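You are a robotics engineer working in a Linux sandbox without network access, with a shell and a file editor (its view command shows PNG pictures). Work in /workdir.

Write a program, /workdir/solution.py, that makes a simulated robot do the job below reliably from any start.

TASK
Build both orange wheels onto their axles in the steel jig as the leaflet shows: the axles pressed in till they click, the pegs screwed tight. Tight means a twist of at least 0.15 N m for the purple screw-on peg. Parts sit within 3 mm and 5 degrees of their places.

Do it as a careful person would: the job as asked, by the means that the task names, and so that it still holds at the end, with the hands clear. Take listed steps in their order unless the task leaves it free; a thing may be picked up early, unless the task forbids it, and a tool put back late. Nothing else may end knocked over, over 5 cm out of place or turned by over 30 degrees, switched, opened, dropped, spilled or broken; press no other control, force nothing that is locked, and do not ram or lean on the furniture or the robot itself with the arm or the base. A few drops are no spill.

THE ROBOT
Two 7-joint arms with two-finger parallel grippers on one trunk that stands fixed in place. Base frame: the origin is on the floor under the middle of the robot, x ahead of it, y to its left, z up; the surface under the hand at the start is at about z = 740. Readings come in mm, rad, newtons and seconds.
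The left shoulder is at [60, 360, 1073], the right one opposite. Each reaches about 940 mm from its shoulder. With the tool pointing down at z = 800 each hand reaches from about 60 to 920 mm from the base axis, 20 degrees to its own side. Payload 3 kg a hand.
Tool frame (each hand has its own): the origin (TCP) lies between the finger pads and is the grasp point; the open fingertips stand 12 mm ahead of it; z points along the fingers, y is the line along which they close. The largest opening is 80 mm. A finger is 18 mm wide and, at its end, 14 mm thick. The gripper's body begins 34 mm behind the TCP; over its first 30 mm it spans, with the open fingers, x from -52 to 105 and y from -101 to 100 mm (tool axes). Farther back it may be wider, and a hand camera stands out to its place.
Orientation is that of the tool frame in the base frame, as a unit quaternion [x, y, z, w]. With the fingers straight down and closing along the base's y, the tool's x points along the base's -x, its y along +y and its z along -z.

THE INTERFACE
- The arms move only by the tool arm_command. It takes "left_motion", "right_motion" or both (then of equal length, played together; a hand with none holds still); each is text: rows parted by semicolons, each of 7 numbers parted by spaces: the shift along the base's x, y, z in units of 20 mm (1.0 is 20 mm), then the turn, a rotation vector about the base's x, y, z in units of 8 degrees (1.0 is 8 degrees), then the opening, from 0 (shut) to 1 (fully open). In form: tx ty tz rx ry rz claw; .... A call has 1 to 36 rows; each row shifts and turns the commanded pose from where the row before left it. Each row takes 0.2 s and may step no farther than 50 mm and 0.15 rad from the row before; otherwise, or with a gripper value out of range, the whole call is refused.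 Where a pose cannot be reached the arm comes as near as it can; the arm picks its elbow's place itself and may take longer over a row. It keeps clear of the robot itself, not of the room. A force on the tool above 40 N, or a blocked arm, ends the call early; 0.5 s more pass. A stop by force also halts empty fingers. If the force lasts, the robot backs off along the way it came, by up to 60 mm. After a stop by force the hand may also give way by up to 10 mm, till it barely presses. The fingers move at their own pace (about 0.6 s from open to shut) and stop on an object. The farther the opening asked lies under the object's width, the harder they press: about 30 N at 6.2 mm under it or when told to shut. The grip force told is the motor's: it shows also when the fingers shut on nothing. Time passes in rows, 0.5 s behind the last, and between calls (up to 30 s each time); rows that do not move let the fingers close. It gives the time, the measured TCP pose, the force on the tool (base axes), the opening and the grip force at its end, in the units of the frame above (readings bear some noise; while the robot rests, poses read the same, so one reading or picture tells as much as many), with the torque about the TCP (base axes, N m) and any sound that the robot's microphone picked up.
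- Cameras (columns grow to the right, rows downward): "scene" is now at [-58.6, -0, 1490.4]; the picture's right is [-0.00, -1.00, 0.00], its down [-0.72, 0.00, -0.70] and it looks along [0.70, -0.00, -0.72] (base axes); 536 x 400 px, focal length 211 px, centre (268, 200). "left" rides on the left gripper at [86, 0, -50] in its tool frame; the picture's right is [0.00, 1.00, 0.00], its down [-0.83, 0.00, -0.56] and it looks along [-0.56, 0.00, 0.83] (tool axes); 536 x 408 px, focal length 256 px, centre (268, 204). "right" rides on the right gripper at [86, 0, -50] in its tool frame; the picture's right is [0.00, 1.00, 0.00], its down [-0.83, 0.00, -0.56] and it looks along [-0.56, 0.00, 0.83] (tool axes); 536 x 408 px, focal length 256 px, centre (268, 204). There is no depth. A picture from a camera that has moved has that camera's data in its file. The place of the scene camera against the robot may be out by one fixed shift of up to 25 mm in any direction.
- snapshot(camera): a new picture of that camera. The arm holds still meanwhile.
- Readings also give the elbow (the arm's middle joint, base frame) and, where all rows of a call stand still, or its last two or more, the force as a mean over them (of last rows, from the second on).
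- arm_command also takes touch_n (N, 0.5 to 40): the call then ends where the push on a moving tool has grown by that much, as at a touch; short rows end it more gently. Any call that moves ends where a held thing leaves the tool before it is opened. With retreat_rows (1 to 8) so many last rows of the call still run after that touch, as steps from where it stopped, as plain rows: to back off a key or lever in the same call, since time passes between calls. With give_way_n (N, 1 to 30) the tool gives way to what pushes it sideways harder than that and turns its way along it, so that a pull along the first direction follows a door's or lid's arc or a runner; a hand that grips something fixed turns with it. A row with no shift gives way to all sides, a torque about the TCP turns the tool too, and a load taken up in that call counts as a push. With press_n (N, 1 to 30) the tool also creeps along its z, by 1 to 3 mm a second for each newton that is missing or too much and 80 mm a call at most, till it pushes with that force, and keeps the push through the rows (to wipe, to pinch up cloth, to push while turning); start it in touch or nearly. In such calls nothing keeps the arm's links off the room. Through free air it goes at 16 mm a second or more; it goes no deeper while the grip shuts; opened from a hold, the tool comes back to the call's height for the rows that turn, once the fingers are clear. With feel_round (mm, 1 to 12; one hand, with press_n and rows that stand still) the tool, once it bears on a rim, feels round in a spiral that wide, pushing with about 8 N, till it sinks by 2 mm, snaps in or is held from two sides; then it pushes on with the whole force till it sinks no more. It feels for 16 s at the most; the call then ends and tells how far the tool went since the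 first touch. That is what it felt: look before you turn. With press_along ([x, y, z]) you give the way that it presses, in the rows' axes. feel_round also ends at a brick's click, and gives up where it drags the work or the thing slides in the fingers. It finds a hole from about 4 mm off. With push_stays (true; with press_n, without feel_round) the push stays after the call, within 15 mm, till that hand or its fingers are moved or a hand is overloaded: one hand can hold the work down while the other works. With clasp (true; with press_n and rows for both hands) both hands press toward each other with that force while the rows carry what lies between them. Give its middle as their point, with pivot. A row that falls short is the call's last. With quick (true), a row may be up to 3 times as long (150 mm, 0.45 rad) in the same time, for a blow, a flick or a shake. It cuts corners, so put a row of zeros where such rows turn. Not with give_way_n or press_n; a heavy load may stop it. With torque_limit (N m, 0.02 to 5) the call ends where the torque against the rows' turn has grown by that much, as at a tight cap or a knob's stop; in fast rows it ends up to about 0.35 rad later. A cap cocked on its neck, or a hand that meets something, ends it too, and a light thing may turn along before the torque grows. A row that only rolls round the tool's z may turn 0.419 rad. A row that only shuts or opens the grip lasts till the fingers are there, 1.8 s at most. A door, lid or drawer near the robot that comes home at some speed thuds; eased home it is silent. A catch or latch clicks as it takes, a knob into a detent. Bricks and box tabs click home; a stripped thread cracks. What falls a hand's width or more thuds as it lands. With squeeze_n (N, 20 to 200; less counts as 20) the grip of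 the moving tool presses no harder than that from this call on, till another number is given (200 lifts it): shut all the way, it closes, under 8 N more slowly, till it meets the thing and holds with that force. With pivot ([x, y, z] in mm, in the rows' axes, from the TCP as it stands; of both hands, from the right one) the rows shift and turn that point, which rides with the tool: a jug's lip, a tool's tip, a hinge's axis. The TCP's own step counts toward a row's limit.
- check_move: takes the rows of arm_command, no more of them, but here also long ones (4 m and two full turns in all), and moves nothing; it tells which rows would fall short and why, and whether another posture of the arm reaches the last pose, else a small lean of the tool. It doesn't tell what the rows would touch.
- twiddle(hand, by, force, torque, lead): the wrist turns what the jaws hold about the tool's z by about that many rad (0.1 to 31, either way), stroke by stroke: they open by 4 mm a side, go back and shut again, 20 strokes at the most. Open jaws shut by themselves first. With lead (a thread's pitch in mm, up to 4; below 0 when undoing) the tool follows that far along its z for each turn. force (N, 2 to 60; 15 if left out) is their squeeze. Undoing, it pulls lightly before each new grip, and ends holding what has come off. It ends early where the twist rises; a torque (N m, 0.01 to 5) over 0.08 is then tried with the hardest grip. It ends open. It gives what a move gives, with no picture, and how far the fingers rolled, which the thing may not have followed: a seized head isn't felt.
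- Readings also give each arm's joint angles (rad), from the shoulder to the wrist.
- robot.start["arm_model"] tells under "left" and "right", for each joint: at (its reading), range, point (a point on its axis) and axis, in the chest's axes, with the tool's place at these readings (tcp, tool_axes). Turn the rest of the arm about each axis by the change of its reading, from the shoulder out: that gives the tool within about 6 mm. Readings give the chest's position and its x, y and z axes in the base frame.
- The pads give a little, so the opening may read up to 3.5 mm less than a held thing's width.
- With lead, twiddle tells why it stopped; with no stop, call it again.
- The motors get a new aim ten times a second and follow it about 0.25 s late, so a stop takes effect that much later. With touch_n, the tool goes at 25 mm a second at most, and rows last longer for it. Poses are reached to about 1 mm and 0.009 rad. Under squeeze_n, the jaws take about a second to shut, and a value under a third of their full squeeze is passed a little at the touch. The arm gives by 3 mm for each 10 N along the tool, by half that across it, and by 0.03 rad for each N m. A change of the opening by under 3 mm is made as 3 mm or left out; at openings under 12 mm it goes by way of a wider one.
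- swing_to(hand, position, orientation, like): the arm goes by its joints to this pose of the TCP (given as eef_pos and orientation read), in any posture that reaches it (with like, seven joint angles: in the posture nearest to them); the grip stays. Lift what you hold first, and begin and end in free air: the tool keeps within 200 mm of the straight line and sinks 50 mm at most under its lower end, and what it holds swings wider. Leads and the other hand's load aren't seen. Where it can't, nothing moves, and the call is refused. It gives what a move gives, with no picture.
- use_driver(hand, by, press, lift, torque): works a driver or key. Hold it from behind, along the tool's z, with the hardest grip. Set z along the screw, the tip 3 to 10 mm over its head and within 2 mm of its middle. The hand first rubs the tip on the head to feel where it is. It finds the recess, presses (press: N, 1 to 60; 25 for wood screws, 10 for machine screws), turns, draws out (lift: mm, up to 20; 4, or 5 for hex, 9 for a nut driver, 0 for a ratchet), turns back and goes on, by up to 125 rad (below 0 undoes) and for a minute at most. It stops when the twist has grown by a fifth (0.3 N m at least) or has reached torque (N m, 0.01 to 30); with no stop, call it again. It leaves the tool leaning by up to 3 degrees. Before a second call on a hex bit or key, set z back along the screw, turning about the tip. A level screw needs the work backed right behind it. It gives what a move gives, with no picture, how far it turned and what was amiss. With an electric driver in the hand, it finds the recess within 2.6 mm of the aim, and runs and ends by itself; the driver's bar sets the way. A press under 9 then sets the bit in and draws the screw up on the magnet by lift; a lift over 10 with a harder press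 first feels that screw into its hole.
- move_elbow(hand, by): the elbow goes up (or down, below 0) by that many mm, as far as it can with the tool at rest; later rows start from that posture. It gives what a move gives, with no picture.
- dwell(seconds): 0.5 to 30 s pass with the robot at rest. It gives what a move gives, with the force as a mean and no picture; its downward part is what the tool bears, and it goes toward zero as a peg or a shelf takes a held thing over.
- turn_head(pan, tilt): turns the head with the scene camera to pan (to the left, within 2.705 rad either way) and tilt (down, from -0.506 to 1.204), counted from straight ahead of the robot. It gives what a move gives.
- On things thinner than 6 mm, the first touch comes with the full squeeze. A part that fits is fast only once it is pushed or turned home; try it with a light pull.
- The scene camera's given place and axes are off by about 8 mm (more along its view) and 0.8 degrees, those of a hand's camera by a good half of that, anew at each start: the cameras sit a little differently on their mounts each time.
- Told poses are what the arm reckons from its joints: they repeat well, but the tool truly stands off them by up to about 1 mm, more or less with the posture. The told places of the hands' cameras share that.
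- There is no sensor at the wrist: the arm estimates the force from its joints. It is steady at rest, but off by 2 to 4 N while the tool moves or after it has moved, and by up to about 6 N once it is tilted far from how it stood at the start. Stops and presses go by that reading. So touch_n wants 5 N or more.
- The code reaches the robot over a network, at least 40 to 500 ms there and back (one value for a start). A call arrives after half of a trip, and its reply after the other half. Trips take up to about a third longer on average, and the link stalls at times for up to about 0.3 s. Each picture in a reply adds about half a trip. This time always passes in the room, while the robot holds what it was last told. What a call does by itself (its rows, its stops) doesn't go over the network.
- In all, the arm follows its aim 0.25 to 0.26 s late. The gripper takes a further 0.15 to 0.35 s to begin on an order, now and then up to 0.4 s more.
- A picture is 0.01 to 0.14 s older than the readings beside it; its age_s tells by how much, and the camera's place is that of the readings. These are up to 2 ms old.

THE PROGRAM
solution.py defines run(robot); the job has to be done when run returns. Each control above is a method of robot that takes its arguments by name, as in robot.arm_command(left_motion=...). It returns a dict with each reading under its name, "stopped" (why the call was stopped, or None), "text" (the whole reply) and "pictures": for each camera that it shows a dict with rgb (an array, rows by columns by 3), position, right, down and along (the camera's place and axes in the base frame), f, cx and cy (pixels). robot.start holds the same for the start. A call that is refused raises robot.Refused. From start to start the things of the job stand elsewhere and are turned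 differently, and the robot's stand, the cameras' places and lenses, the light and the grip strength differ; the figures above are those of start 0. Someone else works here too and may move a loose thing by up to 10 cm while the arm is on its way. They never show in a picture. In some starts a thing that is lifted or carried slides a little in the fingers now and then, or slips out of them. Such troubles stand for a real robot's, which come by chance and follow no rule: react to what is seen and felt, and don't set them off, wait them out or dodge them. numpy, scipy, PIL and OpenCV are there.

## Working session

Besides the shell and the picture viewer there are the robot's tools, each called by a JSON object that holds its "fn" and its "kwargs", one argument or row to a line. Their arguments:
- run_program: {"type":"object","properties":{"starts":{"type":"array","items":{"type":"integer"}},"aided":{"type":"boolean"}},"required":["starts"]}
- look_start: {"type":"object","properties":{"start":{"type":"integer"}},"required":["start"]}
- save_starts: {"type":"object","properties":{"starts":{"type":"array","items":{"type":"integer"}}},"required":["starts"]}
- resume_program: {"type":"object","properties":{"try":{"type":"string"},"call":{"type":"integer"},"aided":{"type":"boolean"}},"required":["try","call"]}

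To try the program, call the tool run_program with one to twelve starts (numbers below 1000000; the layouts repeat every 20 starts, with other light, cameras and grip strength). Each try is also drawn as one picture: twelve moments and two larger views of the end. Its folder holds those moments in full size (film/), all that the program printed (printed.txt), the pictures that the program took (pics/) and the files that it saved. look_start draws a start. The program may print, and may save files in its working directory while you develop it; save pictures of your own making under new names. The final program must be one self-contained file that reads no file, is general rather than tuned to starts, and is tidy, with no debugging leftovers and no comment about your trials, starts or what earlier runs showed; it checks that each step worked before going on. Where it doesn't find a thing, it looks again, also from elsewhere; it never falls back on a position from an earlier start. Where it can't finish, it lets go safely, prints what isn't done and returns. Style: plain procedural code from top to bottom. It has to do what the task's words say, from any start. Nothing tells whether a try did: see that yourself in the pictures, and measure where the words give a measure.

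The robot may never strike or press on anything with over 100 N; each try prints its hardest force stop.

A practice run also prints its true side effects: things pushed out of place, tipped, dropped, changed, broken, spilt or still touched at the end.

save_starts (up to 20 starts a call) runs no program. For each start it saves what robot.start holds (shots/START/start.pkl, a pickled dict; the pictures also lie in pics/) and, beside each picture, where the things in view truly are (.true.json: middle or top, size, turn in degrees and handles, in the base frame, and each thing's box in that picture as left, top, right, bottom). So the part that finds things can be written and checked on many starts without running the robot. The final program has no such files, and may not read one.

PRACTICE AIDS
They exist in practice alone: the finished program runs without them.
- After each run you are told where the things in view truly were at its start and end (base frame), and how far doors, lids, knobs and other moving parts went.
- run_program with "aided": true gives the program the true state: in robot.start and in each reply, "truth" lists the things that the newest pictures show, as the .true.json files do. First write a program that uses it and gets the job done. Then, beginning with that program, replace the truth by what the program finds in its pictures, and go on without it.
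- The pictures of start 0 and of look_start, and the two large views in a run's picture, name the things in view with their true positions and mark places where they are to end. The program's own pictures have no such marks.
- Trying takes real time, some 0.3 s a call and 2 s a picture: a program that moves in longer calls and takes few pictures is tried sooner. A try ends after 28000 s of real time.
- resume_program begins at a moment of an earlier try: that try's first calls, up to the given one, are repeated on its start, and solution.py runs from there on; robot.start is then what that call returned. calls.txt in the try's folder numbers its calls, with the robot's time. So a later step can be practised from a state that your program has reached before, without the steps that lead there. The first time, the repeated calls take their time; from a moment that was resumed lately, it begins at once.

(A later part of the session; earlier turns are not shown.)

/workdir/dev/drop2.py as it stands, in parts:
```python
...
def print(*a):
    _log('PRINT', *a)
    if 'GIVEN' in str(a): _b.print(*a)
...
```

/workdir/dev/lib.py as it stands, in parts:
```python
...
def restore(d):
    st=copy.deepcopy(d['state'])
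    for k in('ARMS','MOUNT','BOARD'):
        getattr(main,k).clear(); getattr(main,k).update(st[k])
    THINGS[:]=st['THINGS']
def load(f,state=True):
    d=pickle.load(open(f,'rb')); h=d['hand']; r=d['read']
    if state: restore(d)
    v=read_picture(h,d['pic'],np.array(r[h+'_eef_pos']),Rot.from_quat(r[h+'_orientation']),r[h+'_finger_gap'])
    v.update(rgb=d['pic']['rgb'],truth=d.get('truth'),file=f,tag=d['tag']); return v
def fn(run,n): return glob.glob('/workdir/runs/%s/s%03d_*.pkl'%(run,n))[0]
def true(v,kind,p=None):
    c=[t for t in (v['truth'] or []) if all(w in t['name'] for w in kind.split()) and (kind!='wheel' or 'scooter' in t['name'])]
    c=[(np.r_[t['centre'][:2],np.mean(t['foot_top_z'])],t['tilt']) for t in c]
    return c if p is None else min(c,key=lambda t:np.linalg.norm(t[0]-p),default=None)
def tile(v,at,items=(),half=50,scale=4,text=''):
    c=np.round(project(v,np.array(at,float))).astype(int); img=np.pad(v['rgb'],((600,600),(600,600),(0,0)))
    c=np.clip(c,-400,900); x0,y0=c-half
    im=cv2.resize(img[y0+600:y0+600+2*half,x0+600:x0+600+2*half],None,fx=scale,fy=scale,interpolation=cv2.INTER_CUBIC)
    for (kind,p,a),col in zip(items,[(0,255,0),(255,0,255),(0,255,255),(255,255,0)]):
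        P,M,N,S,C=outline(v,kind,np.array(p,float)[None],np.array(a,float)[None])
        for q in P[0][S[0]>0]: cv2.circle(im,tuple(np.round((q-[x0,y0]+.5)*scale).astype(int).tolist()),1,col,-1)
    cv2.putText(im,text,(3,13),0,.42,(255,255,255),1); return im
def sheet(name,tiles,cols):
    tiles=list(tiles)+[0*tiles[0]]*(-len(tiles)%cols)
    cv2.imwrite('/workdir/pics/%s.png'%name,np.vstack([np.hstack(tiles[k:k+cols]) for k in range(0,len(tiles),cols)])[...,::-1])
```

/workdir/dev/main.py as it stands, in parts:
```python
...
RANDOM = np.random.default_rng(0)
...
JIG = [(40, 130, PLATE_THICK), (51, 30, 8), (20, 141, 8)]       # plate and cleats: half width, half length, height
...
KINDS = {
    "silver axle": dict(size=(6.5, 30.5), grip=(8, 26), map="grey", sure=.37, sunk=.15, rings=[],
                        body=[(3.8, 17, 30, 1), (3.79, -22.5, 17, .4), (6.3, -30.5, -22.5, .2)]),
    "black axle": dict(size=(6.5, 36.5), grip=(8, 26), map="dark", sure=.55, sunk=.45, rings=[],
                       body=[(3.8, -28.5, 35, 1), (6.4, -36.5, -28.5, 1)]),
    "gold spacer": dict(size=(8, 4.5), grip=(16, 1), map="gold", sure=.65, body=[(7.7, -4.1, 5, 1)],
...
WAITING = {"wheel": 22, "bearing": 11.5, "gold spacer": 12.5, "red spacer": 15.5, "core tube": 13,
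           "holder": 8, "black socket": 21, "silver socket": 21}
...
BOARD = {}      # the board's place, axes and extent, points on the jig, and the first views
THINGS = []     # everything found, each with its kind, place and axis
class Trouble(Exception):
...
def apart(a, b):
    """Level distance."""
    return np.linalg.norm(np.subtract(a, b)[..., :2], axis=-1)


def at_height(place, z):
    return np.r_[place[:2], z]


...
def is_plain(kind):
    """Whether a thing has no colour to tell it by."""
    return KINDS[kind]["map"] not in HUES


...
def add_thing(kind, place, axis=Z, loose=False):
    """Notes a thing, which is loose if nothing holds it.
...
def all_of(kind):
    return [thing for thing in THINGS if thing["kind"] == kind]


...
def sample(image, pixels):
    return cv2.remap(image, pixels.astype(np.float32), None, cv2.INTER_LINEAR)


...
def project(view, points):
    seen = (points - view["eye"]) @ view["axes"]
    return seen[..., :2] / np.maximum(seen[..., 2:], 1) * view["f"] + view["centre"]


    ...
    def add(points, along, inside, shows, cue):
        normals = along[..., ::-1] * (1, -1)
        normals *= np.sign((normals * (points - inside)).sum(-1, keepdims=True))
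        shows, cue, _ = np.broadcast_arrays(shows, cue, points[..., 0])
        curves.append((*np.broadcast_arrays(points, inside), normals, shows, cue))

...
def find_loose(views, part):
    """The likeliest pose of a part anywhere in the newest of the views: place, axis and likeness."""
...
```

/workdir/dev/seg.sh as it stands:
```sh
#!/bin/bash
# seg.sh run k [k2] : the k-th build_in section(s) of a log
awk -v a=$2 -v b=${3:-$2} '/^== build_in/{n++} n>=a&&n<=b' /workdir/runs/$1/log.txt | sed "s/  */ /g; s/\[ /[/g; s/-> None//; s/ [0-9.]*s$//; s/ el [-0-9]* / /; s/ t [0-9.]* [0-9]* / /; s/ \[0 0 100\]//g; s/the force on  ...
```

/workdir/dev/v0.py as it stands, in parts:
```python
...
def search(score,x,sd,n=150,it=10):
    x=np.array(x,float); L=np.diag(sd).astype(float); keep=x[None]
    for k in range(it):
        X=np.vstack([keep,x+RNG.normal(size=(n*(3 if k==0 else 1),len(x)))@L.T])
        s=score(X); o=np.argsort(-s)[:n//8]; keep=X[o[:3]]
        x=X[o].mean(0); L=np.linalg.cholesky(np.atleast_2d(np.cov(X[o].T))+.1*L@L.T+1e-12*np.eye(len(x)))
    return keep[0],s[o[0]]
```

```bash
cd /workdir/dev && W=165 ./seg.sh 022_start191 6 | tail -22; echo; W=165 ./seg.sh 022_start188 7 | grep -v find_loose | sed -n '50,85p'
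```

```text
195 r [603.8 -125.1 900.7] e [0.5 -1.3 -0.4] F [1.2, -0.5, 0.2] g 80.1 
 # find_loose ((v52) <bearing [557. -174.6 866.8]>) -> ([545.8 -168.4 769. ] [-0.2 0.2 1. ] 1.19)
 # seek (<bearing [557. -174.6 866.8]>)  <bearing [545.8 -168.4 769. ] [-18 18 97]>TRUE [545. -168. 767.5] tilt 0
 # plan_grip (left <bearing [545.8 -168.4 769. ] [-18 18 97]> <black [566.4 -133.7]>) -> ((0.48 0.35 0) 70.76)
 # plan_grip (right <bearing [545.8 -168.4 769. ] [-18 18 97]> <black [566.4 -133.7]>) -> ((0.64 0.00 0) 91.83)
197 r [522.2 -384.9 920.1] e [0.2 -1.5 -1. ] F [-0.4, -0.5, 0.8] g 80.1 
 # plan_grip (left <bearing [545.8 -168.4 769. ] [-18 18 97]> <black [566.4 -133.7]>) -> ((0.48 0.35 0) 70.76)
198 l [542.8 -165.6 909.8] e [-0.9 0.7 -0.7] F [-1.9, -1.1, 2.1] g 69.9 
199 l {touch_n: 10} [542.9 -166. 870.2] e [-0.8 0.3 -0.3] F [0.0, 0.0, 0.7] g 69.9 
201 l [542.9 -165.9 874.8] e [-0.8 0.4 -0.7] F [-2.2, -0.4, 2.0] g 46.8 
202 l {touch_n: 10} [543.4 -165.8 835.1] e [-0.3 0.5 -0.4] F [-3.3, -2.2, 2.3] g 46.8 
 # locate ((v53 v54) <bearing [545.8 -168.4 769. ] [-18 18 97]>) -> True <bearing [545.5 -167.7 766.7]> 1.19 TRUE [545. -168. 767.5] tilt 0
== draw_aside (left <bearing [545.5 -167.7 766.7]>)
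204 l [541.1 -168.9 882.5] e [1.3 4.5 83.5] F [-0.8, -1.5, -0.9] g 0.0 
205 l [541.1 -168.8 883.7] e [1.3 4.6 84.7] F [-0.7, -1.7, -1.5] g 0.0 
PRINT The bearing for the black axle: the arm does not get there.
== seek (<bearing [545.5 -167.7 766.7]>)
206 l [541.1 -168.8 883.5] e [15.8 -425.4 -37.6] F [-0.7, -1.6, -1.5] g 0.0 
207 l [541.1 -168.8 883.5] e [15.8 -425.4 -37.6] F [-0.8, -1.6, -1.5] g 0.0 
PRINT GIVEN UP the arm does not get there
208 l [541.1 -168.8 883.5] e [15.8 -425.4 -37.6] F [-0.7, -1.6, -1.5] g 0.0 
209 l [541.1 -168.8 883.5] e [15.8 -425.4 -37.6] F [-0.7, -1.7, -1.5] g 0.0 

267 r [709.2 22.5 900.8] e [0.8 0.7 -0.3] F [-0.8, -1.1, 0.0] g 79.9 
269 r [531. -150.8 991.1] e [0.1 0.1 -0. ] F [-2.9, -0.5, -0.2] g 79.9 
271 r [754.3 -317.1 980.8] e [0.8 0.4 -0.3] F [-1.6, 0.2, -1.0] g 79.9 
273 r [772.3 -217.2 1050.8] e [0.3 0.1 -0.3] F [-1.4, 0.0, -0.7] g 79.9 
275 r [632.6 -239.2 920.8] e [0.3 0.2 -0.3] F [-1.1, -0.7, 0.4] g 79.9 
276 l [706.8 140.9 901.3] e [0.2 -0.9 0.2] F [0.6, -0.8, -0.6] g 79.7 
278 l [622.5 400.4 921.4] e [-0.2 -0.2 0.3] F [1.3, -2.4, 0.8] g 79.7 
279 r [780.1 -66.7 951. ] e [0.4 0.4 -0.1] F [-1.1, -1.1, -0.2] g 79.9 
281 r [584. -319.7 950.6] e [0.5 0.4 -0.5] F [-0.4, 0.8, -0.3] g 79.9 
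283 r [651.4 -118.4 911.6] e [0.9 0.7 0.5] F [-1.4, 0.2, 0.8] g 79.9 
 # seek (<core tube [889.2 -337.7 756.4]>)  <core tube [899.1 -76.9 770.9] [-19 -84 51]>TRUE [621. -249. 765.] tilt 0
 # plan_grip (right <core tube [899.1 -76.9 770.9] [-19 -84 51]> <silver [665.9 155.7]>) -> ((-1.80 -0.70 5) 841.28)
285 r [877.2 -85.5 910.6] e [-20.8 -3.8 1.6] F [1.0, -0.3, 0.0] g 70.1 
286 r [877.3 -85.1 910.7] e [-20.7 -3.4 1.7] F [1.5, -0.4, 0.2] g 70.1 
PRINT The core tube for the silver axle: the arm does not get there.
 # plan_grip (right <core tube [899.1 -76.9 770.9] [-19 -84 51]> <silver [665.9 155.7]>) -> ((1.34 0.42 -5) 860.14)
287 r [877. -85.4 910.4] e [-21. -3.7 1.8] F [1.2, -0.8, -0.5] g 70.1 
288 r [875.8 -85.6 909.8] e [-22.2 -3.9 1.2] F [1.8, 0.6, -1.5] g 70.1 
PRINT The core tube for the silver axle: the arm does not get there.
== draw_aside (right <core tube [899.1 -76.9 770.9] [-19 -84 51]>)
289 r [890.4 -78.5 910.4] e [-1. 0.4 102.9] F [-0.3, 1.6, -0.7] g 0.0 
290 r [890.1 -79.2 808. ] e [-1.3 -0.3 0.5] F [1.3, 0.1, -0.8] g 0.0 
291 r {touch_n: 5} [891. -79.2 794.9] e [0.3 -0.1 12.2] F [-0.3, 2.0, 2.4] g 0.0 TOUCH
292 r {press_n: 5} [912.9 -78.5 795.1] e [-13.1 0.7 0.2] F [-1.5, 2.7, 4.5] g 0.0 
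293 r [914.3 -79.6 812.4] e [1.4 -1.1 -2.7] F [0.5, 1.4, -0.9] g 0.0 
 # draw_aside (right <core tube [899.1 -76.9 770.9] [-19 -84 51]>) 
PRINT The core tube for the silver axle: it lay where the fingers had no room.
== seek (<core tube [899.1 -76.9 770.9] [-19 -84 51]>)
294 r [707.6 22.4 901.9] e [-0.8 0.6 0.8] F [-1.0, -0.7, -0.4] g 79.9 
296 r [701.3 -168.2 886.2] e [0.1 0.1 0.1] F [-2.1, 0.0, -0.2] g 79.9 
298 r [712.4 -218.5 890.7] e [0.4 -0.3 -0.4] F [-1.1, 0.3, 0.1] g 79.9 
 # seek (<core tube [899.1 -76.9 770.9] [-19 -84 51]>)  <core tube [959.6 -83.5 770.9] [78 10 62]>TRUE [621. -249. 765.] tilt 0
 # plan_grip (right <core tube [959.6 -83.5 770.9] [78 10 62]> <silver [665.9 155.7]>) -> ((3.27 -0.70 5) 760.05)
300 r [930.4 -96.4 908.9] e [-24.2 -12.3 0.1] F [-0.3, 1.6, 0.1] g 70.1 
301 r [930.5 -95.8 909. ] e [-24.1 -11.7 0.2] F [-0.6, 1.2, -0.9] g 70.1 
PRINT The core tube for the silver axle: the arm does not get there.
```

```bash
cd /workdir/dev && f(){ sed -n "$2p" ../runs/022_start$1/log.txt | sed "s/  */ /g; s/\[ /[/g; s/ el [-0-9]* / /; s/ t [0-9.]* [0-9]* / /" | cut -c1-170; echo; }; f 183 292,303; f 184 258,272; f 188 174,187; f 190 420,433
```

```text
169 l [604.3 185.1 894. ] e [0.1 -0.1 -0.2] F [-0.6, -0.5, 0.0] g 69.9 
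170 l {'touch_n': 10} [604.6 186. 854.5] e [0.4 0.8 0.3] F [-1.0, -1.0, -0.9] g 69.9 
172 l [604.8 185.5 859.6] e [0.6 0.3 0.4] F [-1.8, -0.1, -0.4] g 47.0 
173 l {'touch_n': 10} [604.4 185.4 819.5] e [0.2 0.2 0.3] F [-0.7, -0.8, 0.5] g 47.0 
 # locate ((v49 v50) <core tube [604.2 185.2 756.6] [0 0 100]>) -> True <core tube [604.1 185.6 757. ] [0 0 100]> 1.34 TRUE [604. 187. 757.] tilt 0 0.1s
175 l {'touch_n': 10} [604.6 186. 782.5] e [0.5 0.4 0.3] F [0.5, -0.2, 0.5] g 24.1 
 # is_still_there (v51 <core tube [604.1 185.6 757. ] [0 0 100]>) -> True 0.0s
177 l {'touch_n': 6} [604.4 185.3 764.9] e [0.3 -0.3 0.3] F [-2.0, 0.2, 0.4] g 24.1 
178 l [601.6 184.8 765.1] e [-2.5 -0.8 0.5] F [-2.9, 2.6, 1.3] g 14.5 the force on the tool passed its limit at 40 N (the readings
 # pick_up (left <core tube [604.2 185.2 756.6] [0 0 100]> <silver [615.9 104.8]>) -> None [0.2 0. 8.1] 0.3 deg 0.5s
179 l [600.5 185.1 768.7] e [-15.5 80.5 -91.7] F [-1.7, -0.7, -1.0] g 11.0 foot [600.3 185.3 755.6] the force on the tool passed its limit at 40 N (the readings
180 l [616.3 105. 860.6] e [0.3 0.4 0.2] F [-1.1, 0.0, -0.7] g 0.0 foot [616.3 105.2 847.5] 

200 r [573.8 -138.5 868.6] e [-0.7 -0. -0. ] F [-1.3, -2.5, 0.0] g 15.6 foot [570.1 -135.8 860.6] 
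201 r [571.9 -119. 878.6] e [0.5 -0. -0. ] F [-1.5, -1.1, 0.0] g 19.5 heard=thud
PRINT The red spacer for the black axle: dropped.
== seek (<red spacer [574.5 -138.5 868.6] [0 0 100]>)
202 r [603.3 -73.7 901.8] e [0.1 0.4 0.4] F [-0.6, -0.7, 0.8] g 79.8 
 # find_loose ((v58) <red spacer [574.5 -138.5 868.6] [0 0 100]>) -> ([553.2 -114.2 759.5] [-0.6 -0.8 0. ] 1.32) 0.2s
 # seek (<red spacer [574.5 -138.5 868.6] [0 0 100]>) -> None <red spacer [553.2 -114.2 759.5] [-60 -80 3]>TRUE [550. -113. 771.5] tilt 90 0.3s
 # plan_grip (left <red spacer [553.2 -114.2 759.5] [-60 -80 3]> <black [566. -83.8]>) -> ((0.92 0.35 -5) 111.58) 0.0s
 # plan_grip (right <red spacer [553.2 -114.2 759.5] [-60 -80 3]> <black [566. -83.8]>) -> ((0.92 0.21 -5) 137.47) 0.0s
204 r [522.2 -334.5 921.2] e [-0.1 -0.6 -0.2] F [0.0, 1.0, 0.1] g 79.8 
 # plan_grip (left <red spacer [553.2 -114.2 759.5] [-60 -80 3]> <black [566. -83.8]>) -> ((0.92 0.35 -5) 111.58) 0.0s
205 l [553.2 -115.2 915.4] e [3. 2.9 18.6] F [-1.2, 0.4, -0.1] g 69.7 the force on the tool passed its limit at 40 N (the readings
206 l [551.7 -115.5 896.3] e [1.5 2.6 -0.5] F [1.3, 5.7, 0.3] g 69.7 
207 l {'touch_n': 10} [551.1 -117.2 893.2] e [0.9 0.9 36.4] F [0.7, 2.6, -0.7] g 69.7 the force on the tool changed by as much as was asked; the c
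PRINT The red spacer for the black axle: something is in the way of the hand.

139 r [444.8 -155.4 788.5] e [0.4 0.8 -0.3] F [-2.1, -1.9, -0.8] g 40.1 
 # set_down (right) -> None 1.0s
 # plan_grip (right <red spacer [440.7 -192.1 746.2] [0 0 100]> <black [666.1 15.9]>) -> ((0.42 0.00 0) 3.49) 0.1s
140 r [441.1 -191.7 881.7] e [0.4 0.4 -0.2] F [-1.0, 1.1, -0.2] g 70.1 
141 r {'touch_n': 10} [441. -192.1 841.3] e [0.3 0. -0.6] F [-1.3, -1.0, 0.5] g 70.1 
143 r [441. -191.8 846.1] e [0.3 0.3 -0.8] F [-0.1, -0.7, -0.4] g 47.0 
144 r {'touch_n': 10} [440.9 -192.3 806.2] e [0.2 -0.2 -0.7] F [-1.9, 0.0, 1.2] g 47.0 
 # locate ((v37 v38) <red spacer [440.7 -192.1 746.2] [0 0 100]>) -> True <red spacer [441.5 -185.6 746.8] [0 0 100]> 1.36 TRUE [441. -186. 747.5] tilt 0 0.1s
146 r {'touch_n': 10} [441.4 -186. 774.1] e [-0.1 -0.4 -0.7] F [-0.9, 0.3, 1.2] g 28.1 
 # is_still_there (v39 <red spacer [441.5 -185.6 746.8] [0 0 100]>) -> True 0.0s
148 r {'touch_n': 6} [441.8 -185.4 752.7] e [0.3 0.2 0.2] F [-1.5, -1.1, -0.8] g 28.1 the force on the tool passed its limit at 40 N (the readings
149 r [441.6 -185.4 753.9] e [-0.2 0. -0.3] F [-1.8, -1.3, -0.7] g 28.1 
150 r [441.6 -185.5 753.8] e [-0.2 -0.1 -0.4] F [-1.7, -1.1, -0.8] g 14.9 
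 # pick_up (right <red spacer [440.7 -192.1 746.2] [0 0 100]> <black [666.1 15.9]>) -> None [0.1 -0. 7. ] -0.1 deg 0.5s

342 r [342.4 -222.7 786.2] e [-1.1 -0.3 -0.7] F [-2.0, -0.9, -0.9] g 36.2 
 # set_down (right) -> None 0.9s
 # plan_grip (right <core tube [335.9 -260.4 744.6] [0 0 100]> <black [566.6 -133.7]>) -> ((2.96 0.21 0) 22.00) 0.1s
343 r [334.6 -260.8 882.9] e [-1.3 -0.4 -0.9] F [-0.6, -0.6, -0.9] g 70.2 
344 r {'touch_n': 10} [334.7 -260.8 842.9] e [-1.2 -0.4 -0.9] F [-1.1, -0.1, 0.0] g 70.2 
346 r [335.1 -261. 848.3] e [-0.8 -0.6 -0.5] F [0.4, -0.4, -1.2] g 47.2 
347 r {'touch_n': 10} [335. -261. 807.9] e [-0.9 -0.6 -0.9] F [-1.9, -0.6, -0.9] g 47.2 
 # locate ((v103 v104) <core tube [335.9 -260.4 744.6] [0 0 100]>) -> True <core tube [336.1 -255.5 745.3] [0 0 100]> 1.62 TRUE [337. -256. 745.] tilt 0 0.1s
349 r {'touch_n': 10} [335.2 -256.1 769.6] e [-0.9 -0.6 -0.9] F [-2.5, -0.3, -0.2] g 24.2 
 # is_still_there (v105 <core tube [336.1 -255.5 745.3] [0 0 100]>) -> True 0.0s
351 r {'touch_n': 6} [335.4 -256. 754.2] e [-0.7 -0.5 -0.3] F [-0.6, -1.1, 0.1] g 24.2 the force on the tool passed its limit at 40 N (the readings
352 r [335.2 -255.8 755.1] e [-0.2 0.2 -0.6] F [-0.6, -1.4, -0.1] g 24.2 
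353 r [335.2 -255.9 755. ] e [-0.2 0.1 -0.7] F [-0.5, -1.4, -0.1] g 11.0 
 # pick_up (right <core tube [335.9 -260.4 744.6] [0 0 100]> <black [566.6 -133.7]>) -> None [2.9 -0. 9.4] -12.1 deg 0.4s
```

```bash
cd /workdir/dev && export OMP_NUM_THREADS=1 OPENBLAS_NUM_THREADS=1 && cat > drag.py <<'E'
import re,sys,glob,numpy as np
def vec(s): return np.array([float(x) for x in s.split()])
for f in sorted(glob.glob('/workdir/runs/%s*/log.txt'%sys.argv[1])):
    t=open(f).read()
    for m in re.finditer(r'== draw_aside \((\w+) <([a-z ]+) \[([^]]*)\]',t):
        b=re.findall(r'TRUE \[([^]]*)\] tilt (\d+)',t[:m.start()])[-1]; a=re.search(r'TRUE \[([^]]*)\] tilt (\d+)',t[m.end():])
        seg=t[m.end():].split('PRINT')[0]
        P=re.findall(r"\n\d+ [lr] \{'(?:touch|press)_n': \d+\} \[([^]]*)\]",seg)
        if len(P)<2: continue
        d=vec(P[1])-vec(P[0]); mv=vec(a[1])-vec(b[0])
        print(f[-11:-8],m[2],vec(b[0]),b[1],'tcp-part',(vec(P[0])-vec(b[0])).round(),'hand',d.round(),'part',mv.round(),a[2])
E
python drag.py 022; cat > t32.py <<'E'
from lib import *
for n in range(55,100):
    d=pickle.load(open(fn('022_start188',n),'rb'))
    c=[(t['centre'],t['tilt']) for t in d['truth'] if 'core' in t['name'] and t['centre'][1]>-200]
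    if c: print(n,c)
E
python t32.py; ./seg.sh 022_start188 7 | sed -n '8,16p'
```

```text
181 bearing [605.  148.  767.5] 180 tcp-part [ 6.  6. 19.] hand [-6. 35. -7.] part [-8. 30. -6.] 143
181 bearing [597. 178. 761.] 143 tcp-part [ 1.  2. 18.] hand [  5.  36. -11.] part [-2. 12. -6.] 180
181 bearing [608.  -75.  767.5] 0 tcp-part [ 2. -9. 19.] hand [ -6. -35. -15.] part [-3. -1.  0.] 0
181 bearing [605.  -76.  767.5] 0 tcp-part [ 2. -8. 18.] hand [-34.  -1.  -0.] part [-34.  -2.  -5.] 56
181 bearing [571.  -78.  762.5] 56 tcp-part [-3. -1. 21.] hand [-35.   0.  -4.] part [-24.   0.  -7.] 180
181 core tube [619. 161. 769.] 180 tcp-part [ 0.  3. 18.] hand [ -6.  35. -10.] part [ -5.  26. -12.] 0
181 core tube [614. 187. 757.] 0 tcp-part [-2.  3. 18.] hand [-6. 33. -9.] part [1. 0. 0.] 0
181 core tube [615. 187. 757.] 0 tcp-part [-2.  4. 18.] hand [-6. 32. -9.] part [-2. 10.  0.] 90
182 bearing [606.  146.  767.5] 0 tcp-part [ 5.  7. 18.] hand [35. -0.  0.] part [31. -1.  0.] 0
182 bearing [637.  145.  767.5] 0 tcp-part [ 5.  6. 18.] hand [ 32. -12.  -5.] part [25. -9. -5.] 50
182 bearing [662.  136.  762.5] 50 tcp-part [ 2.  2. 20.] hand [35. -0. -4.] part [22. -2. -7.] 180
182 core tube [577. 347. 757.] 0 tcp-part [ 1. -2. 18.] hand [ 32. -13.  -3.] part [21. -6.  0.] 180
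183 gold spacer [633.  162.  768.5] 0 tcp-part [-0.  2. 18.] hand [ -6.  35. -12.] part [-2. 25. -9.] 90
184 gold spacer [578.  108.  768.5] 0 tcp-part [ 1.  2. 19.] hand [  5.  35. -10.] part [ 3. 15. -2.] 22
185 red spacer [ 753.  -152.   759.5] 90 tcp-part [-0. -1. 20.] hand [26. 24. -5.] part [10. 11.  0.] 0
185 bearing [703.  200.  767.5] 0 tcp-part [-0.  4. 18.] hand [-34.  -1.  -1.] part [-32.  -4.  -4.] 64
185 bearing [671. 196. 763.] 64 tcp-part [-2.  1. 22.] hand [-36.  -0.  -5.] part [-19.   0.  -8.] 180
186 core tube [538. 280. 758.] 90 tcp-part [ 1. -2. 21.] hand [ 26. -22. -14.] part [ 4. -2.  0.] 90
186 core tube [542. 278. 758.] 90 tcp-part [ 6.  2. 18.] hand [18. 29. -9.] part [ 2. 10. -1.] 0
187 gold spacer [671.  131.  768.5] 0 tcp-part [ 6.  6. 20.] hand [-6. 33. -9.] part [-22.  -9.   0.] 0
187 gold spacer [649.  122.  768.5] 0 tcp-part [-7.  4. 19.] hand [-35.   0. -15.] part [ 1. -3.  0.] 0
188 core tube [ 621. -249.  765.] 0 tcp-part [270. 170.  30.] hand [22.  1.  0.] part [0. 0. 0.] 0
189 core tube [688. 141. 758.] 90 tcp-part [-2.  2. 19.] hand [-35.   0.  -6.] part [-21.   1.  -0.] 90
189 core tube [ 673. -335.  757.] 0 tcp-part [-2.  1. 17.] hand [25. 25.  1.] part [15.  9.  0.] 0
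190 core tube [511. 251. 758.] 90 tcp-part [ 1. -1. 18.] hand [-26. -23.  -2.] part [-12.  -5.  -1.] 180
190 core tube [ 545. -276.  758.] 90 tcp-part [ 0.  0. 18.] hand [ 19. -30.   0.] part [ 22. 282.  46.] 180
56 [([621.0, 421.0, 765.0], 0)]
57 [([617.0, 367.0, 758.0], 90)]
58 [([617.0, 367.0, 758.0], 90)]
59 [([617.0, 367.0, 758.0], 90)]
60 [([617.0, 367.0, 758.0], 90)]
65 [([617.0, 367.0, 758.0], 90)]
75 [([617.0, 367.0, 758.0], 90)]
86 [([617.0, 367.0, 758.0], 90)]
88 [([617.0, 367.0, 758.0], 90)]
91 [([617.0, 367.0, 758.0], 90)]
95 [([617.0, 367.0, 758.0], 90)]
97 [([617.0, 367.0, 758.0], 90)]
217 l [620.9 420.5 767. ] e [-0. -0.7 -0.1] F [0.7, -1.6, 2.1] g 11.5 
 # pick_up (left <core tube [620.4 421.1 764.1]> <silver [665.9 155.7]>)  [-0.5 0. 2.9] -0.3 deg
PRINT FORCED core tube 0.14/30
218 l [627.6 382.6 855. ] e [0.5 -1.4 -0. ] F [3.6, -1.4, 2.1] g 11.5 foot [625.4 379.9 847.9] 
219 l [631.9 356.8 864.9] e [0.3 -0.6 -0.1] F [1.0, -0.5, 2.4] g 16.3 heard=thud
PRINT The core tube for the silver axle: dropped.
== seek (<core tube [627.1 384. 855. ]>)
220 l [644.4 350.4 941.9] e [1. -0.5 0.8] F [1.7, -2.4, 0.9] g 79.7 
222 l [704.3 381.1 891.2] e [1.3 -0.7 0.1] F [0.8, -2.0, -0.7] g 79.7 
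```

```bash
cd /workdir/dev && export OMP_NUM_THREADS=1 OPENBLAS_NUM_THREADS=1 && cat > t33.py <<'E'
from lib import *
T=[]
for n in (57,58,59,60):
    v=load(fn('022_start188',n)); T.append(tile(v,[617,367,758],[],half=45,scale=3,text='188/%d'%n))
for r,ns,p in (('186',(48,49,50,51),[538,280,758]),('190',(75,76,77,78),[550,-285,758])):
  for n in ns:
    v=load(fn('022_start'+r,n)); T.append(tile(v,p,[],half=45,scale=3,text='%s/%d'%(r,n)))
sheet('a',T,4)
E
python t33.py; for r in "186 7" "189 7" "190 7" "190 8"; do set -- $r; echo $1; W=200 ./seg.sh 022_start$1 $2 | grep "# seek\|# locate\|PRINT" | sed 's/.*) *\(-> [A-Za-z]* \)\?<core tube/ \1/' | cut -c1-110; done
```

```text
186
 -> True  [520.8 421.8 764.2]> 1.28 TRUE [520. 421. 765.] tilt 2
PRINT FORCED core tube 0.47/15
PRINT The core tube for the silver axle: dropped.
  [576.1 7. 797.6] [-78 15 61]>TRUE [538. 280. 758.] tilt 90
PRINT The core tube for the silver axle: it does not show where it was.
  [539.2 287.1 769.1] [-35 -94 1]>TRUE [538. 280. 758.] tilt 90
PRINT The core tube for the silver axle: it does not show where it was.
  [538.5 278.8 760.3] [30 95 3]>TRUE [538. 280. 758.] tilt 90
 -> True  [538.3 279.1 759.5] [24 97 1]> 0.85 TRUE [538. 280. 758.] tilt 90
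 -> True  [538.4 280.4 759.2] [-29 -96 1]> 0.82 TRUE [538. 280. 758.] tilt 90
PRINT The core tube for the silver axle: something is in the way of the fingers.
 -> True  [538.6 279.2 759.1] [-25 -97 1]> 0.77 TRUE [538. 280. 758.] tilt 90
 -> True  [538.8 279. 759.5] [32 95 2]> 0.82 TRUE [538. 280. 758.] tilt 90
PRINT The core tube for the silver axle: something is in the way of the fingers.
PRINT The core tube for the silver axle: it lay where the fingers had no room.
  [542.3 278.7 757.2] [32 95 1]>TRUE [542. 278. 758.] tilt 90
 -> True  [542.3 279.1 759.3] [-36 -93 1]> 0.73 TRUE [542. 278. 758.] tilt 90
 -> True  [542.8 277.9 758.9] [40 92 0]> 0.78 TRUE [542. 278. 758.] tilt 90
PRINT The core tube for the silver axle: something is in the way of the hand.
 -> True  [542.4 279.1 759.3] [-35 -93 3]> 0.71 TRUE [542. 278. 758.] tilt 90
 -> True  [542.6 279.3 759.7] [-35 -94 3]> 0.79 TRUE [542. 278. 758.] tilt 90
PRINT The core tube for the silver axle: something is in the way of the fingers.
PRINT The core tube for the silver axle: it lay where the fingers had no room.
  [544.1 288.1 756.2]>TRUE [544. 288. 757.] tilt 0
 -> True  [543.8 288.6 757.1]> 1.05 TRUE [544. 288. 757.] tilt 0
189
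 -> True  [671. 321.2 764.3]> 1.32 TRUE [670. 321. 765.] tilt 2
PRINT FORCED core tube 0.64/15
PRINT The core tube for the silver axle: dropped.
  [686.9 140.1 757.9] [-99 -2 11]>TRUE [688. 141. 758.] tilt 90
 -> True  [687.6 140.2 758.5] [100 1 2]> 1.12 TRUE [688. 141. 758.] tilt 90
PRINT The core tube for the silver axle: it lay where the fingers had no room.
  [888.1 156.3 769.6] [21 6 98]>TRUE [667. 142. 757.5] tilt 90
PRINT The core tube for the silver axle: it does not show where it was.
  [666.9 142. 758. ] [-96 25 8]>TRUE [667. 142. 757.5] tilt 90
 -> True  [667.1 141.9 758.7] [96 -27 2]> 1.16 TRUE [667. 142. 757.5] tilt 90
 -> True  [488.8 180.8 745.3]> 1.52
190
 -> True  [522.2 271. 764.4]> 1.32 TRUE [521. 271. 765.] tilt 0
PRINT FORCED core tube 0.08/15
PRINT The core tube for the silver axle: dropped.
  [512.3 250.7 757.2] [100 3 6]>TRUE [511. 251. 758.] tilt 90
 -> True  [512.1 250.1 758.1] [100 -1 2]> 1.09 TRUE [511. 251. 758.] tilt 90
PRINT The core tube for the silver axle: it lay where the fingers had no room.
  [765.8 34.3 759.2] [79 -20 58]>
PRINT The core tube for the silver axle: it does not show where it was.
  [499.3 246.5 758.4] [22 -32 92]>TRUE [499. 246. 757.] tilt 180
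 -> False  [499.8 244.9 756.6]> 1.23 TRUE [499. 246. 757.] tilt 180
 -> True  [499.9 245.1 757.4]> 1.26 TRUE [499. 246. 757.] tilt 180
190
 -> True  [521.5 -398.9 764.4]> 1.30 TRUE [521. -399. 765.] tilt 0
PRINT FORCED core tube 0.35/15
PRINT The core tube for the black axle: dropped.
  [545.3 -276.3 757.7] [-48 -88 2]>TRUE [545. -276. 758.] tilt 90
 -> True  [544.8 -276. 759.1] [48 88 2]> 1.04 TRUE [545. -276. 758.] tilt 90
PRINT The core tube for the black axle: something is in the way of the fingers.
 -> True  [545. -276.7 758.8] [-47 -88 1]> 0.79 TRUE [545. -276. 758.] tilt 90
PRINT The core tube for the black axle: it lay where the fingers had no room.
  [765.5 119. 759.2] [83 20 52]>TRUE [567. 6. 804.] tilt 180
PRINT The core tube for the black axle: it does not show where it was.
  [781.2 -79.4 747.1] [84 -20 50]>TRUE [567. 6. 804.] tilt 180
PRINT The core tube for the black axle: it does not show where it was.
  [737.4 -189. 770.3] [31 -4 95]>TRUE [558. -290. 758.] tilt 90
PRINT The core tube for the black axle: it does not show where it was.
  [557.6 -290.5 758.3] [-100 -6 7]>TRUE [558. -290. 758.] tilt 90
 -> True  [557.8 -290.5 758.6] [100 4 1]> 1.01 TRUE [558. -290. 758.] tilt 90
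 -> True  [336.1 -255.5 745.3]> 1.62 TRUE [337. -256. 745.] tilt 0
PRINT Stopped: test over.
PRINT Not done on the silver axle: wheel, bearing, gold spacer, peg.
PRINT Not done on the black axle: wheel, bearing, red spacer, peg.
```

View /workdir/pics/a.png

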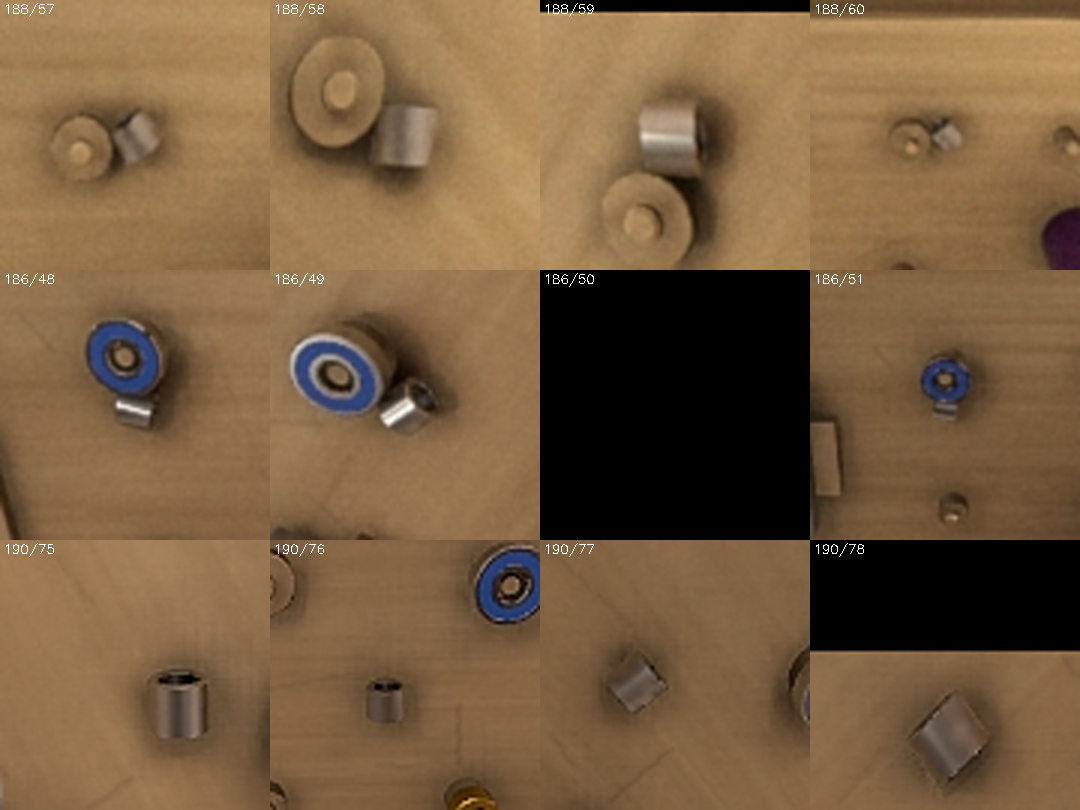

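```bash
cd /workdir/dev && export OMP_NUM_THREADS=1 OPENBLAS_NUM_THREADS=1 && ls ../runs | sed 's/_.*//' | uniq -c | tr '\n' ' '; ls ../runs/022_start188/*.pkl | sed 's/.*\///' | head -30 | tr '\n' ' '; cat > mkbench.py <<'E'
# collects the searches of aided runs: run, kind, view numbers, true place
from lib import *
import re
out=[]
for f in sorted(sum([glob.glob('/workdir/runs/%s*/log.txt'%a) for a in sys.argv[1:]],[])):
    run=f.split('/')[-2]; t=open(f).read(); seen=set()
    for m in re.finditer(r'== seek \(<([a-z ]+) \[([^]]*)\]',t):
        seg=re.split(r'# seek|PRINT',t[m.end():])[0]
        V=sorted({int(v) for v in re.findall(r'\bv(\d+)',seg)})
        if not V: continue
        kind=m[1]; P=[]
        for n in V:
            d=pickle.load(open(fn(run,n),'rb'))
            if not d['truth']: break
            others=[x['place'] for x in d['state']['THINGS'] if x['kind']==kind and not x['lost']]
            P+=[(tuple(p),tl) for p,tl in true(d,kind) if all(np.linalg.norm(p-o)>9 for o in others)]
        if not P or (kind,P[-1]) in seen: continue
        seen.add((kind,P[-1])); out.append((run,kind,V,np.array(P[-1][0]),P[-1][1]))
pickle.dump(out,open('bench.pkl','wb'))
import collections; print(collections.Counter(o[1] for o in out))
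E
python mkbench.py 012 013 014 015 022
```

```text
      1 002       1 003       1 004       1 005       1 006       3 007      12 008       1 009       4 010      12 011      12 012      12 014      12 015      12 016      12 017       4 018       1 019       1 020      12 021      12 022 joints.pkl model.pkl s001_findboard.pkl s002_findboard.pkl s003_lookfrom.pkl s004_lookfrom.pkl s005_lookfrom.pkl s006_lookfrom.pkl s007_lookfrom.pkl s008_lookfrom.pkl s009_lookfrom.pkl s010_lookfrom.pkl s011_lookfrom.pkl s012_lookfrom.pkl s013_lookclosely.pkl s014_puton.pkl s015_lookclosely.pkl s016_lookfrom.pkl s017_lookfrom.pkl s018_lookfrom.pkl s019_lookclosely.pkl s020_lookclosely.pkl s021_reachover.pkl s022_lookclosely.pkl s023_lookclosely.pkl s024_reachover.pkl s025_lookclosely.pkl s026_lookclosely.pkl s027_reachover.pkl s028_puton.pkl Counter({'bearing': 37, 'core tube': 36, 'black axle': 34, 'silver axle': 30, 'red spacer': 21, 'gold spacer': 14, 'wheel': 11, 'peg': 8})
```

```bash
cd /workdir/dev && export OMP_NUM_THREADS=1 OPENBLAS_NUM_THREADS=1 && python - <<'E'
s=open('lib.py').read()
s=s.replace("    THINGS[:]=st['THINGS']\n","""    THINGS[:]=[t for t in st['THINGS'] if t['kind'] not in ('plate','pin','wide pin')]
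    for t in THINGS[:]:
        for k in ('unseen','missed','hindered'): t.setdefault(k,[])
        t.setdefault('home',t['place'])
    if all_of('silver socket') and all_of('black axle'):
        if hasattr(main,'add_fixtures'): main.add_fixtures()
        else:
            for t in THINGS[:]:
                if t['kind'] in WAITING and 'grip' in KINDS[t['kind']]: add_thing('pin',at_height(t['home'],BOARD['place'][2]+7))
            between=(all_of("silver socket")[0]["place"]+all_of("black socket")[0]["place"])/2
            BOARD['jig']=at_height(between,BOARD["place"][2])+[(x,y,top) for w,l,top in JIG for x in np.linspace(-w,w,w//5) for y in np.linspace(-l,l,l//5)]@BOARD['axes']
""")
s+="""def first_views(run):
    BOARD['views']=[load(fn(run,n),False) for n in range(1,17) if 'lookfrom' in fn(run,n)][:10]
"""
open('lib.py','w').write(s)
E
cat > bench.py <<'E'
from lib import *
from multiprocessing import Pool
B=[b for b in pickle.load(open('bench.pkl','rb')) if any(k in b[1] for k in sys.argv[1].split(','))]
def one(b):
    run,kind,V,p,tl=b
    load(fn(run,V[0])); first_views(run)
    part=[t for t in all_of(kind) if t['lost']][-1]; part['missed']=[]
    views=[]; res=[]; sure=KINDS[kind]['sure']; t=time.time()
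    for n in V[:12]:
        views=views[-2:]+[load(fn(run,n),False)]
        if is_plain(kind) and len(views)<3: continue
        q,a,s=find_loose(views,part)
        if 'axle' in kind and apart(p,part['home'])<10 and tl<3:
            if s>sure*1.15 and np.linalg.norm(q-p)>10: res.append('P%.2f%s'%(s,q.round()))
            res.append('home'); break
        vis=sample(views[-1]['free'],project(views[-1],p[None,None]))[0,0]>.5
        if s>sure*(1.4 if len(views)<2 else 1.15):
            if np.linalg.norm(q-p)<(10 if 'axle' in kind else 6): res.append('OK%.2f/%.0f'%(s,np.linalg.norm(q-p))); break
            res.append('P%.2f%s'%(s,q.round())); part['missed'].append(q)
        else: res.append(('low%.2f'%s if np.linalg.norm(q-p)<10 else 'x') if vis else '.')
    return run[:3]+'_'+run[9:],kind[:6],V[0],p,tl,' '.join(res),(time.time()-t)/max(1,len(res))
with Pool(2) as P: R=P.map(one,B,1)
for r in R:
    if 'P' in r[5] or 'x' in r[5] or 'low' in r[5] or len(sys.argv)>2: print(*r[:6])
print(len(R),'ok',sum('OK' in r[5] or 'home' in r[5] for r in R),'phantoms',sum(r[5].count('P') for r in R),'unseen',sum(r[5].count('x')+r[5].count('low') for r in R),'t %.1f'%np.mean([r[6] for r in R]))
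E
time python bench.py core | sed 's/  */ /g; s/\. / /g; s/\.\]/]/g' | cut -c1-170
```

```text
015_67 core t 52 [653 221 757.5] 90  P0.89[673 -37 803]
022_186 core t 48 [538 280 758] 90  P0.85[561 31 820]
022_186 core t 80 [542 278 758] 90 P0.77[568 7 814]  low0.58  OK1.10/1
022_186 core t 106 [511 -16 758] 90 low0.59 low0.69  OK0.99/1
022_188 core t 57 [617 367 758] 90 low0.64 low0.57  P0.78[ 871 -108 754]
022_189 core t 56 [688 141 758] 90 x OK0.82/1
022_189 core t 62 [667 142 757.5] 90 P0.75[888 156 769]
022_190 core t 45 [511 251 758] 90  P0.79[ 549 -101 835]
022_190 core t 51 [499 246 757] 180 P0.83[781 19 747]
022_190 core t 76 [ 558 -290 758] 90 low0.72 low0.64 x P0.89[782 131 746]
36 ok 24 phantoms 8 unseen 9 t 1.3
real	0m46.699s
user	1m25.906s
sys	0m1.095s
```

```bash
cd /workdir/dev && export OMP_NUM_THREADS=1 OPENBLAS_NUM_THREADS=1 && cat > t34.py <<'E'
from lib import *
B=[b for b in pickle.load(open('bench.pkl','rb')) if 'core' in b[1]]
T=[];F=[]
for run,kind,V,p,tl in B:
    load(fn(run,V[0])); o=[]
    for n in V[:3]:
        v=load(fn(run,n),False); px=project(v,p[None,None]+RANDOM.normal(size=(1,30,3))*2)
        if sample(v['free'],px).mean()>.5:
            o.append(sample(np.maximum(v['grey'],v['dark']),px).mean())
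            if len(o)==1:
                a=tile(v,p,[],half=25,scale=2,text=run[-3:]); g=dict(v,rgb=(np.dstack([v['grey'],v['dark'],v['odd']])*255).astype(np.uint8))
                T.append(np.vstack([a,tile(g,p,[],half=25,scale=2)]))
    F.append(round(float(np.mean(o)),2) if o else None)
print(F); sheet('a',T,12)
d=pickle.load(open(fn('022_start188',3),'rb'))
print([(t['name'],t['size']) for t in d['truth'] if 'board' in t['name'] or 'jig' in t['name']])
E
python t34.py
```

```text
[0.55, 0.53, 0.55, 0.68, 0.5, 0.78, 0.85, 0.81, 0.75, 0.7, 0.81, 0.61, 0.52, 0.56, 0.75, 0.74, 0.72, 0.71, 0.57, 0.58, 0.75, 0.7, 0.62, 0.8, 0.82, 0.64, 0.61, 0.77, 0.74, 0.68, 0.75, 0.69, 0.79, 0.75, 0.56, 0.57]
[]
```

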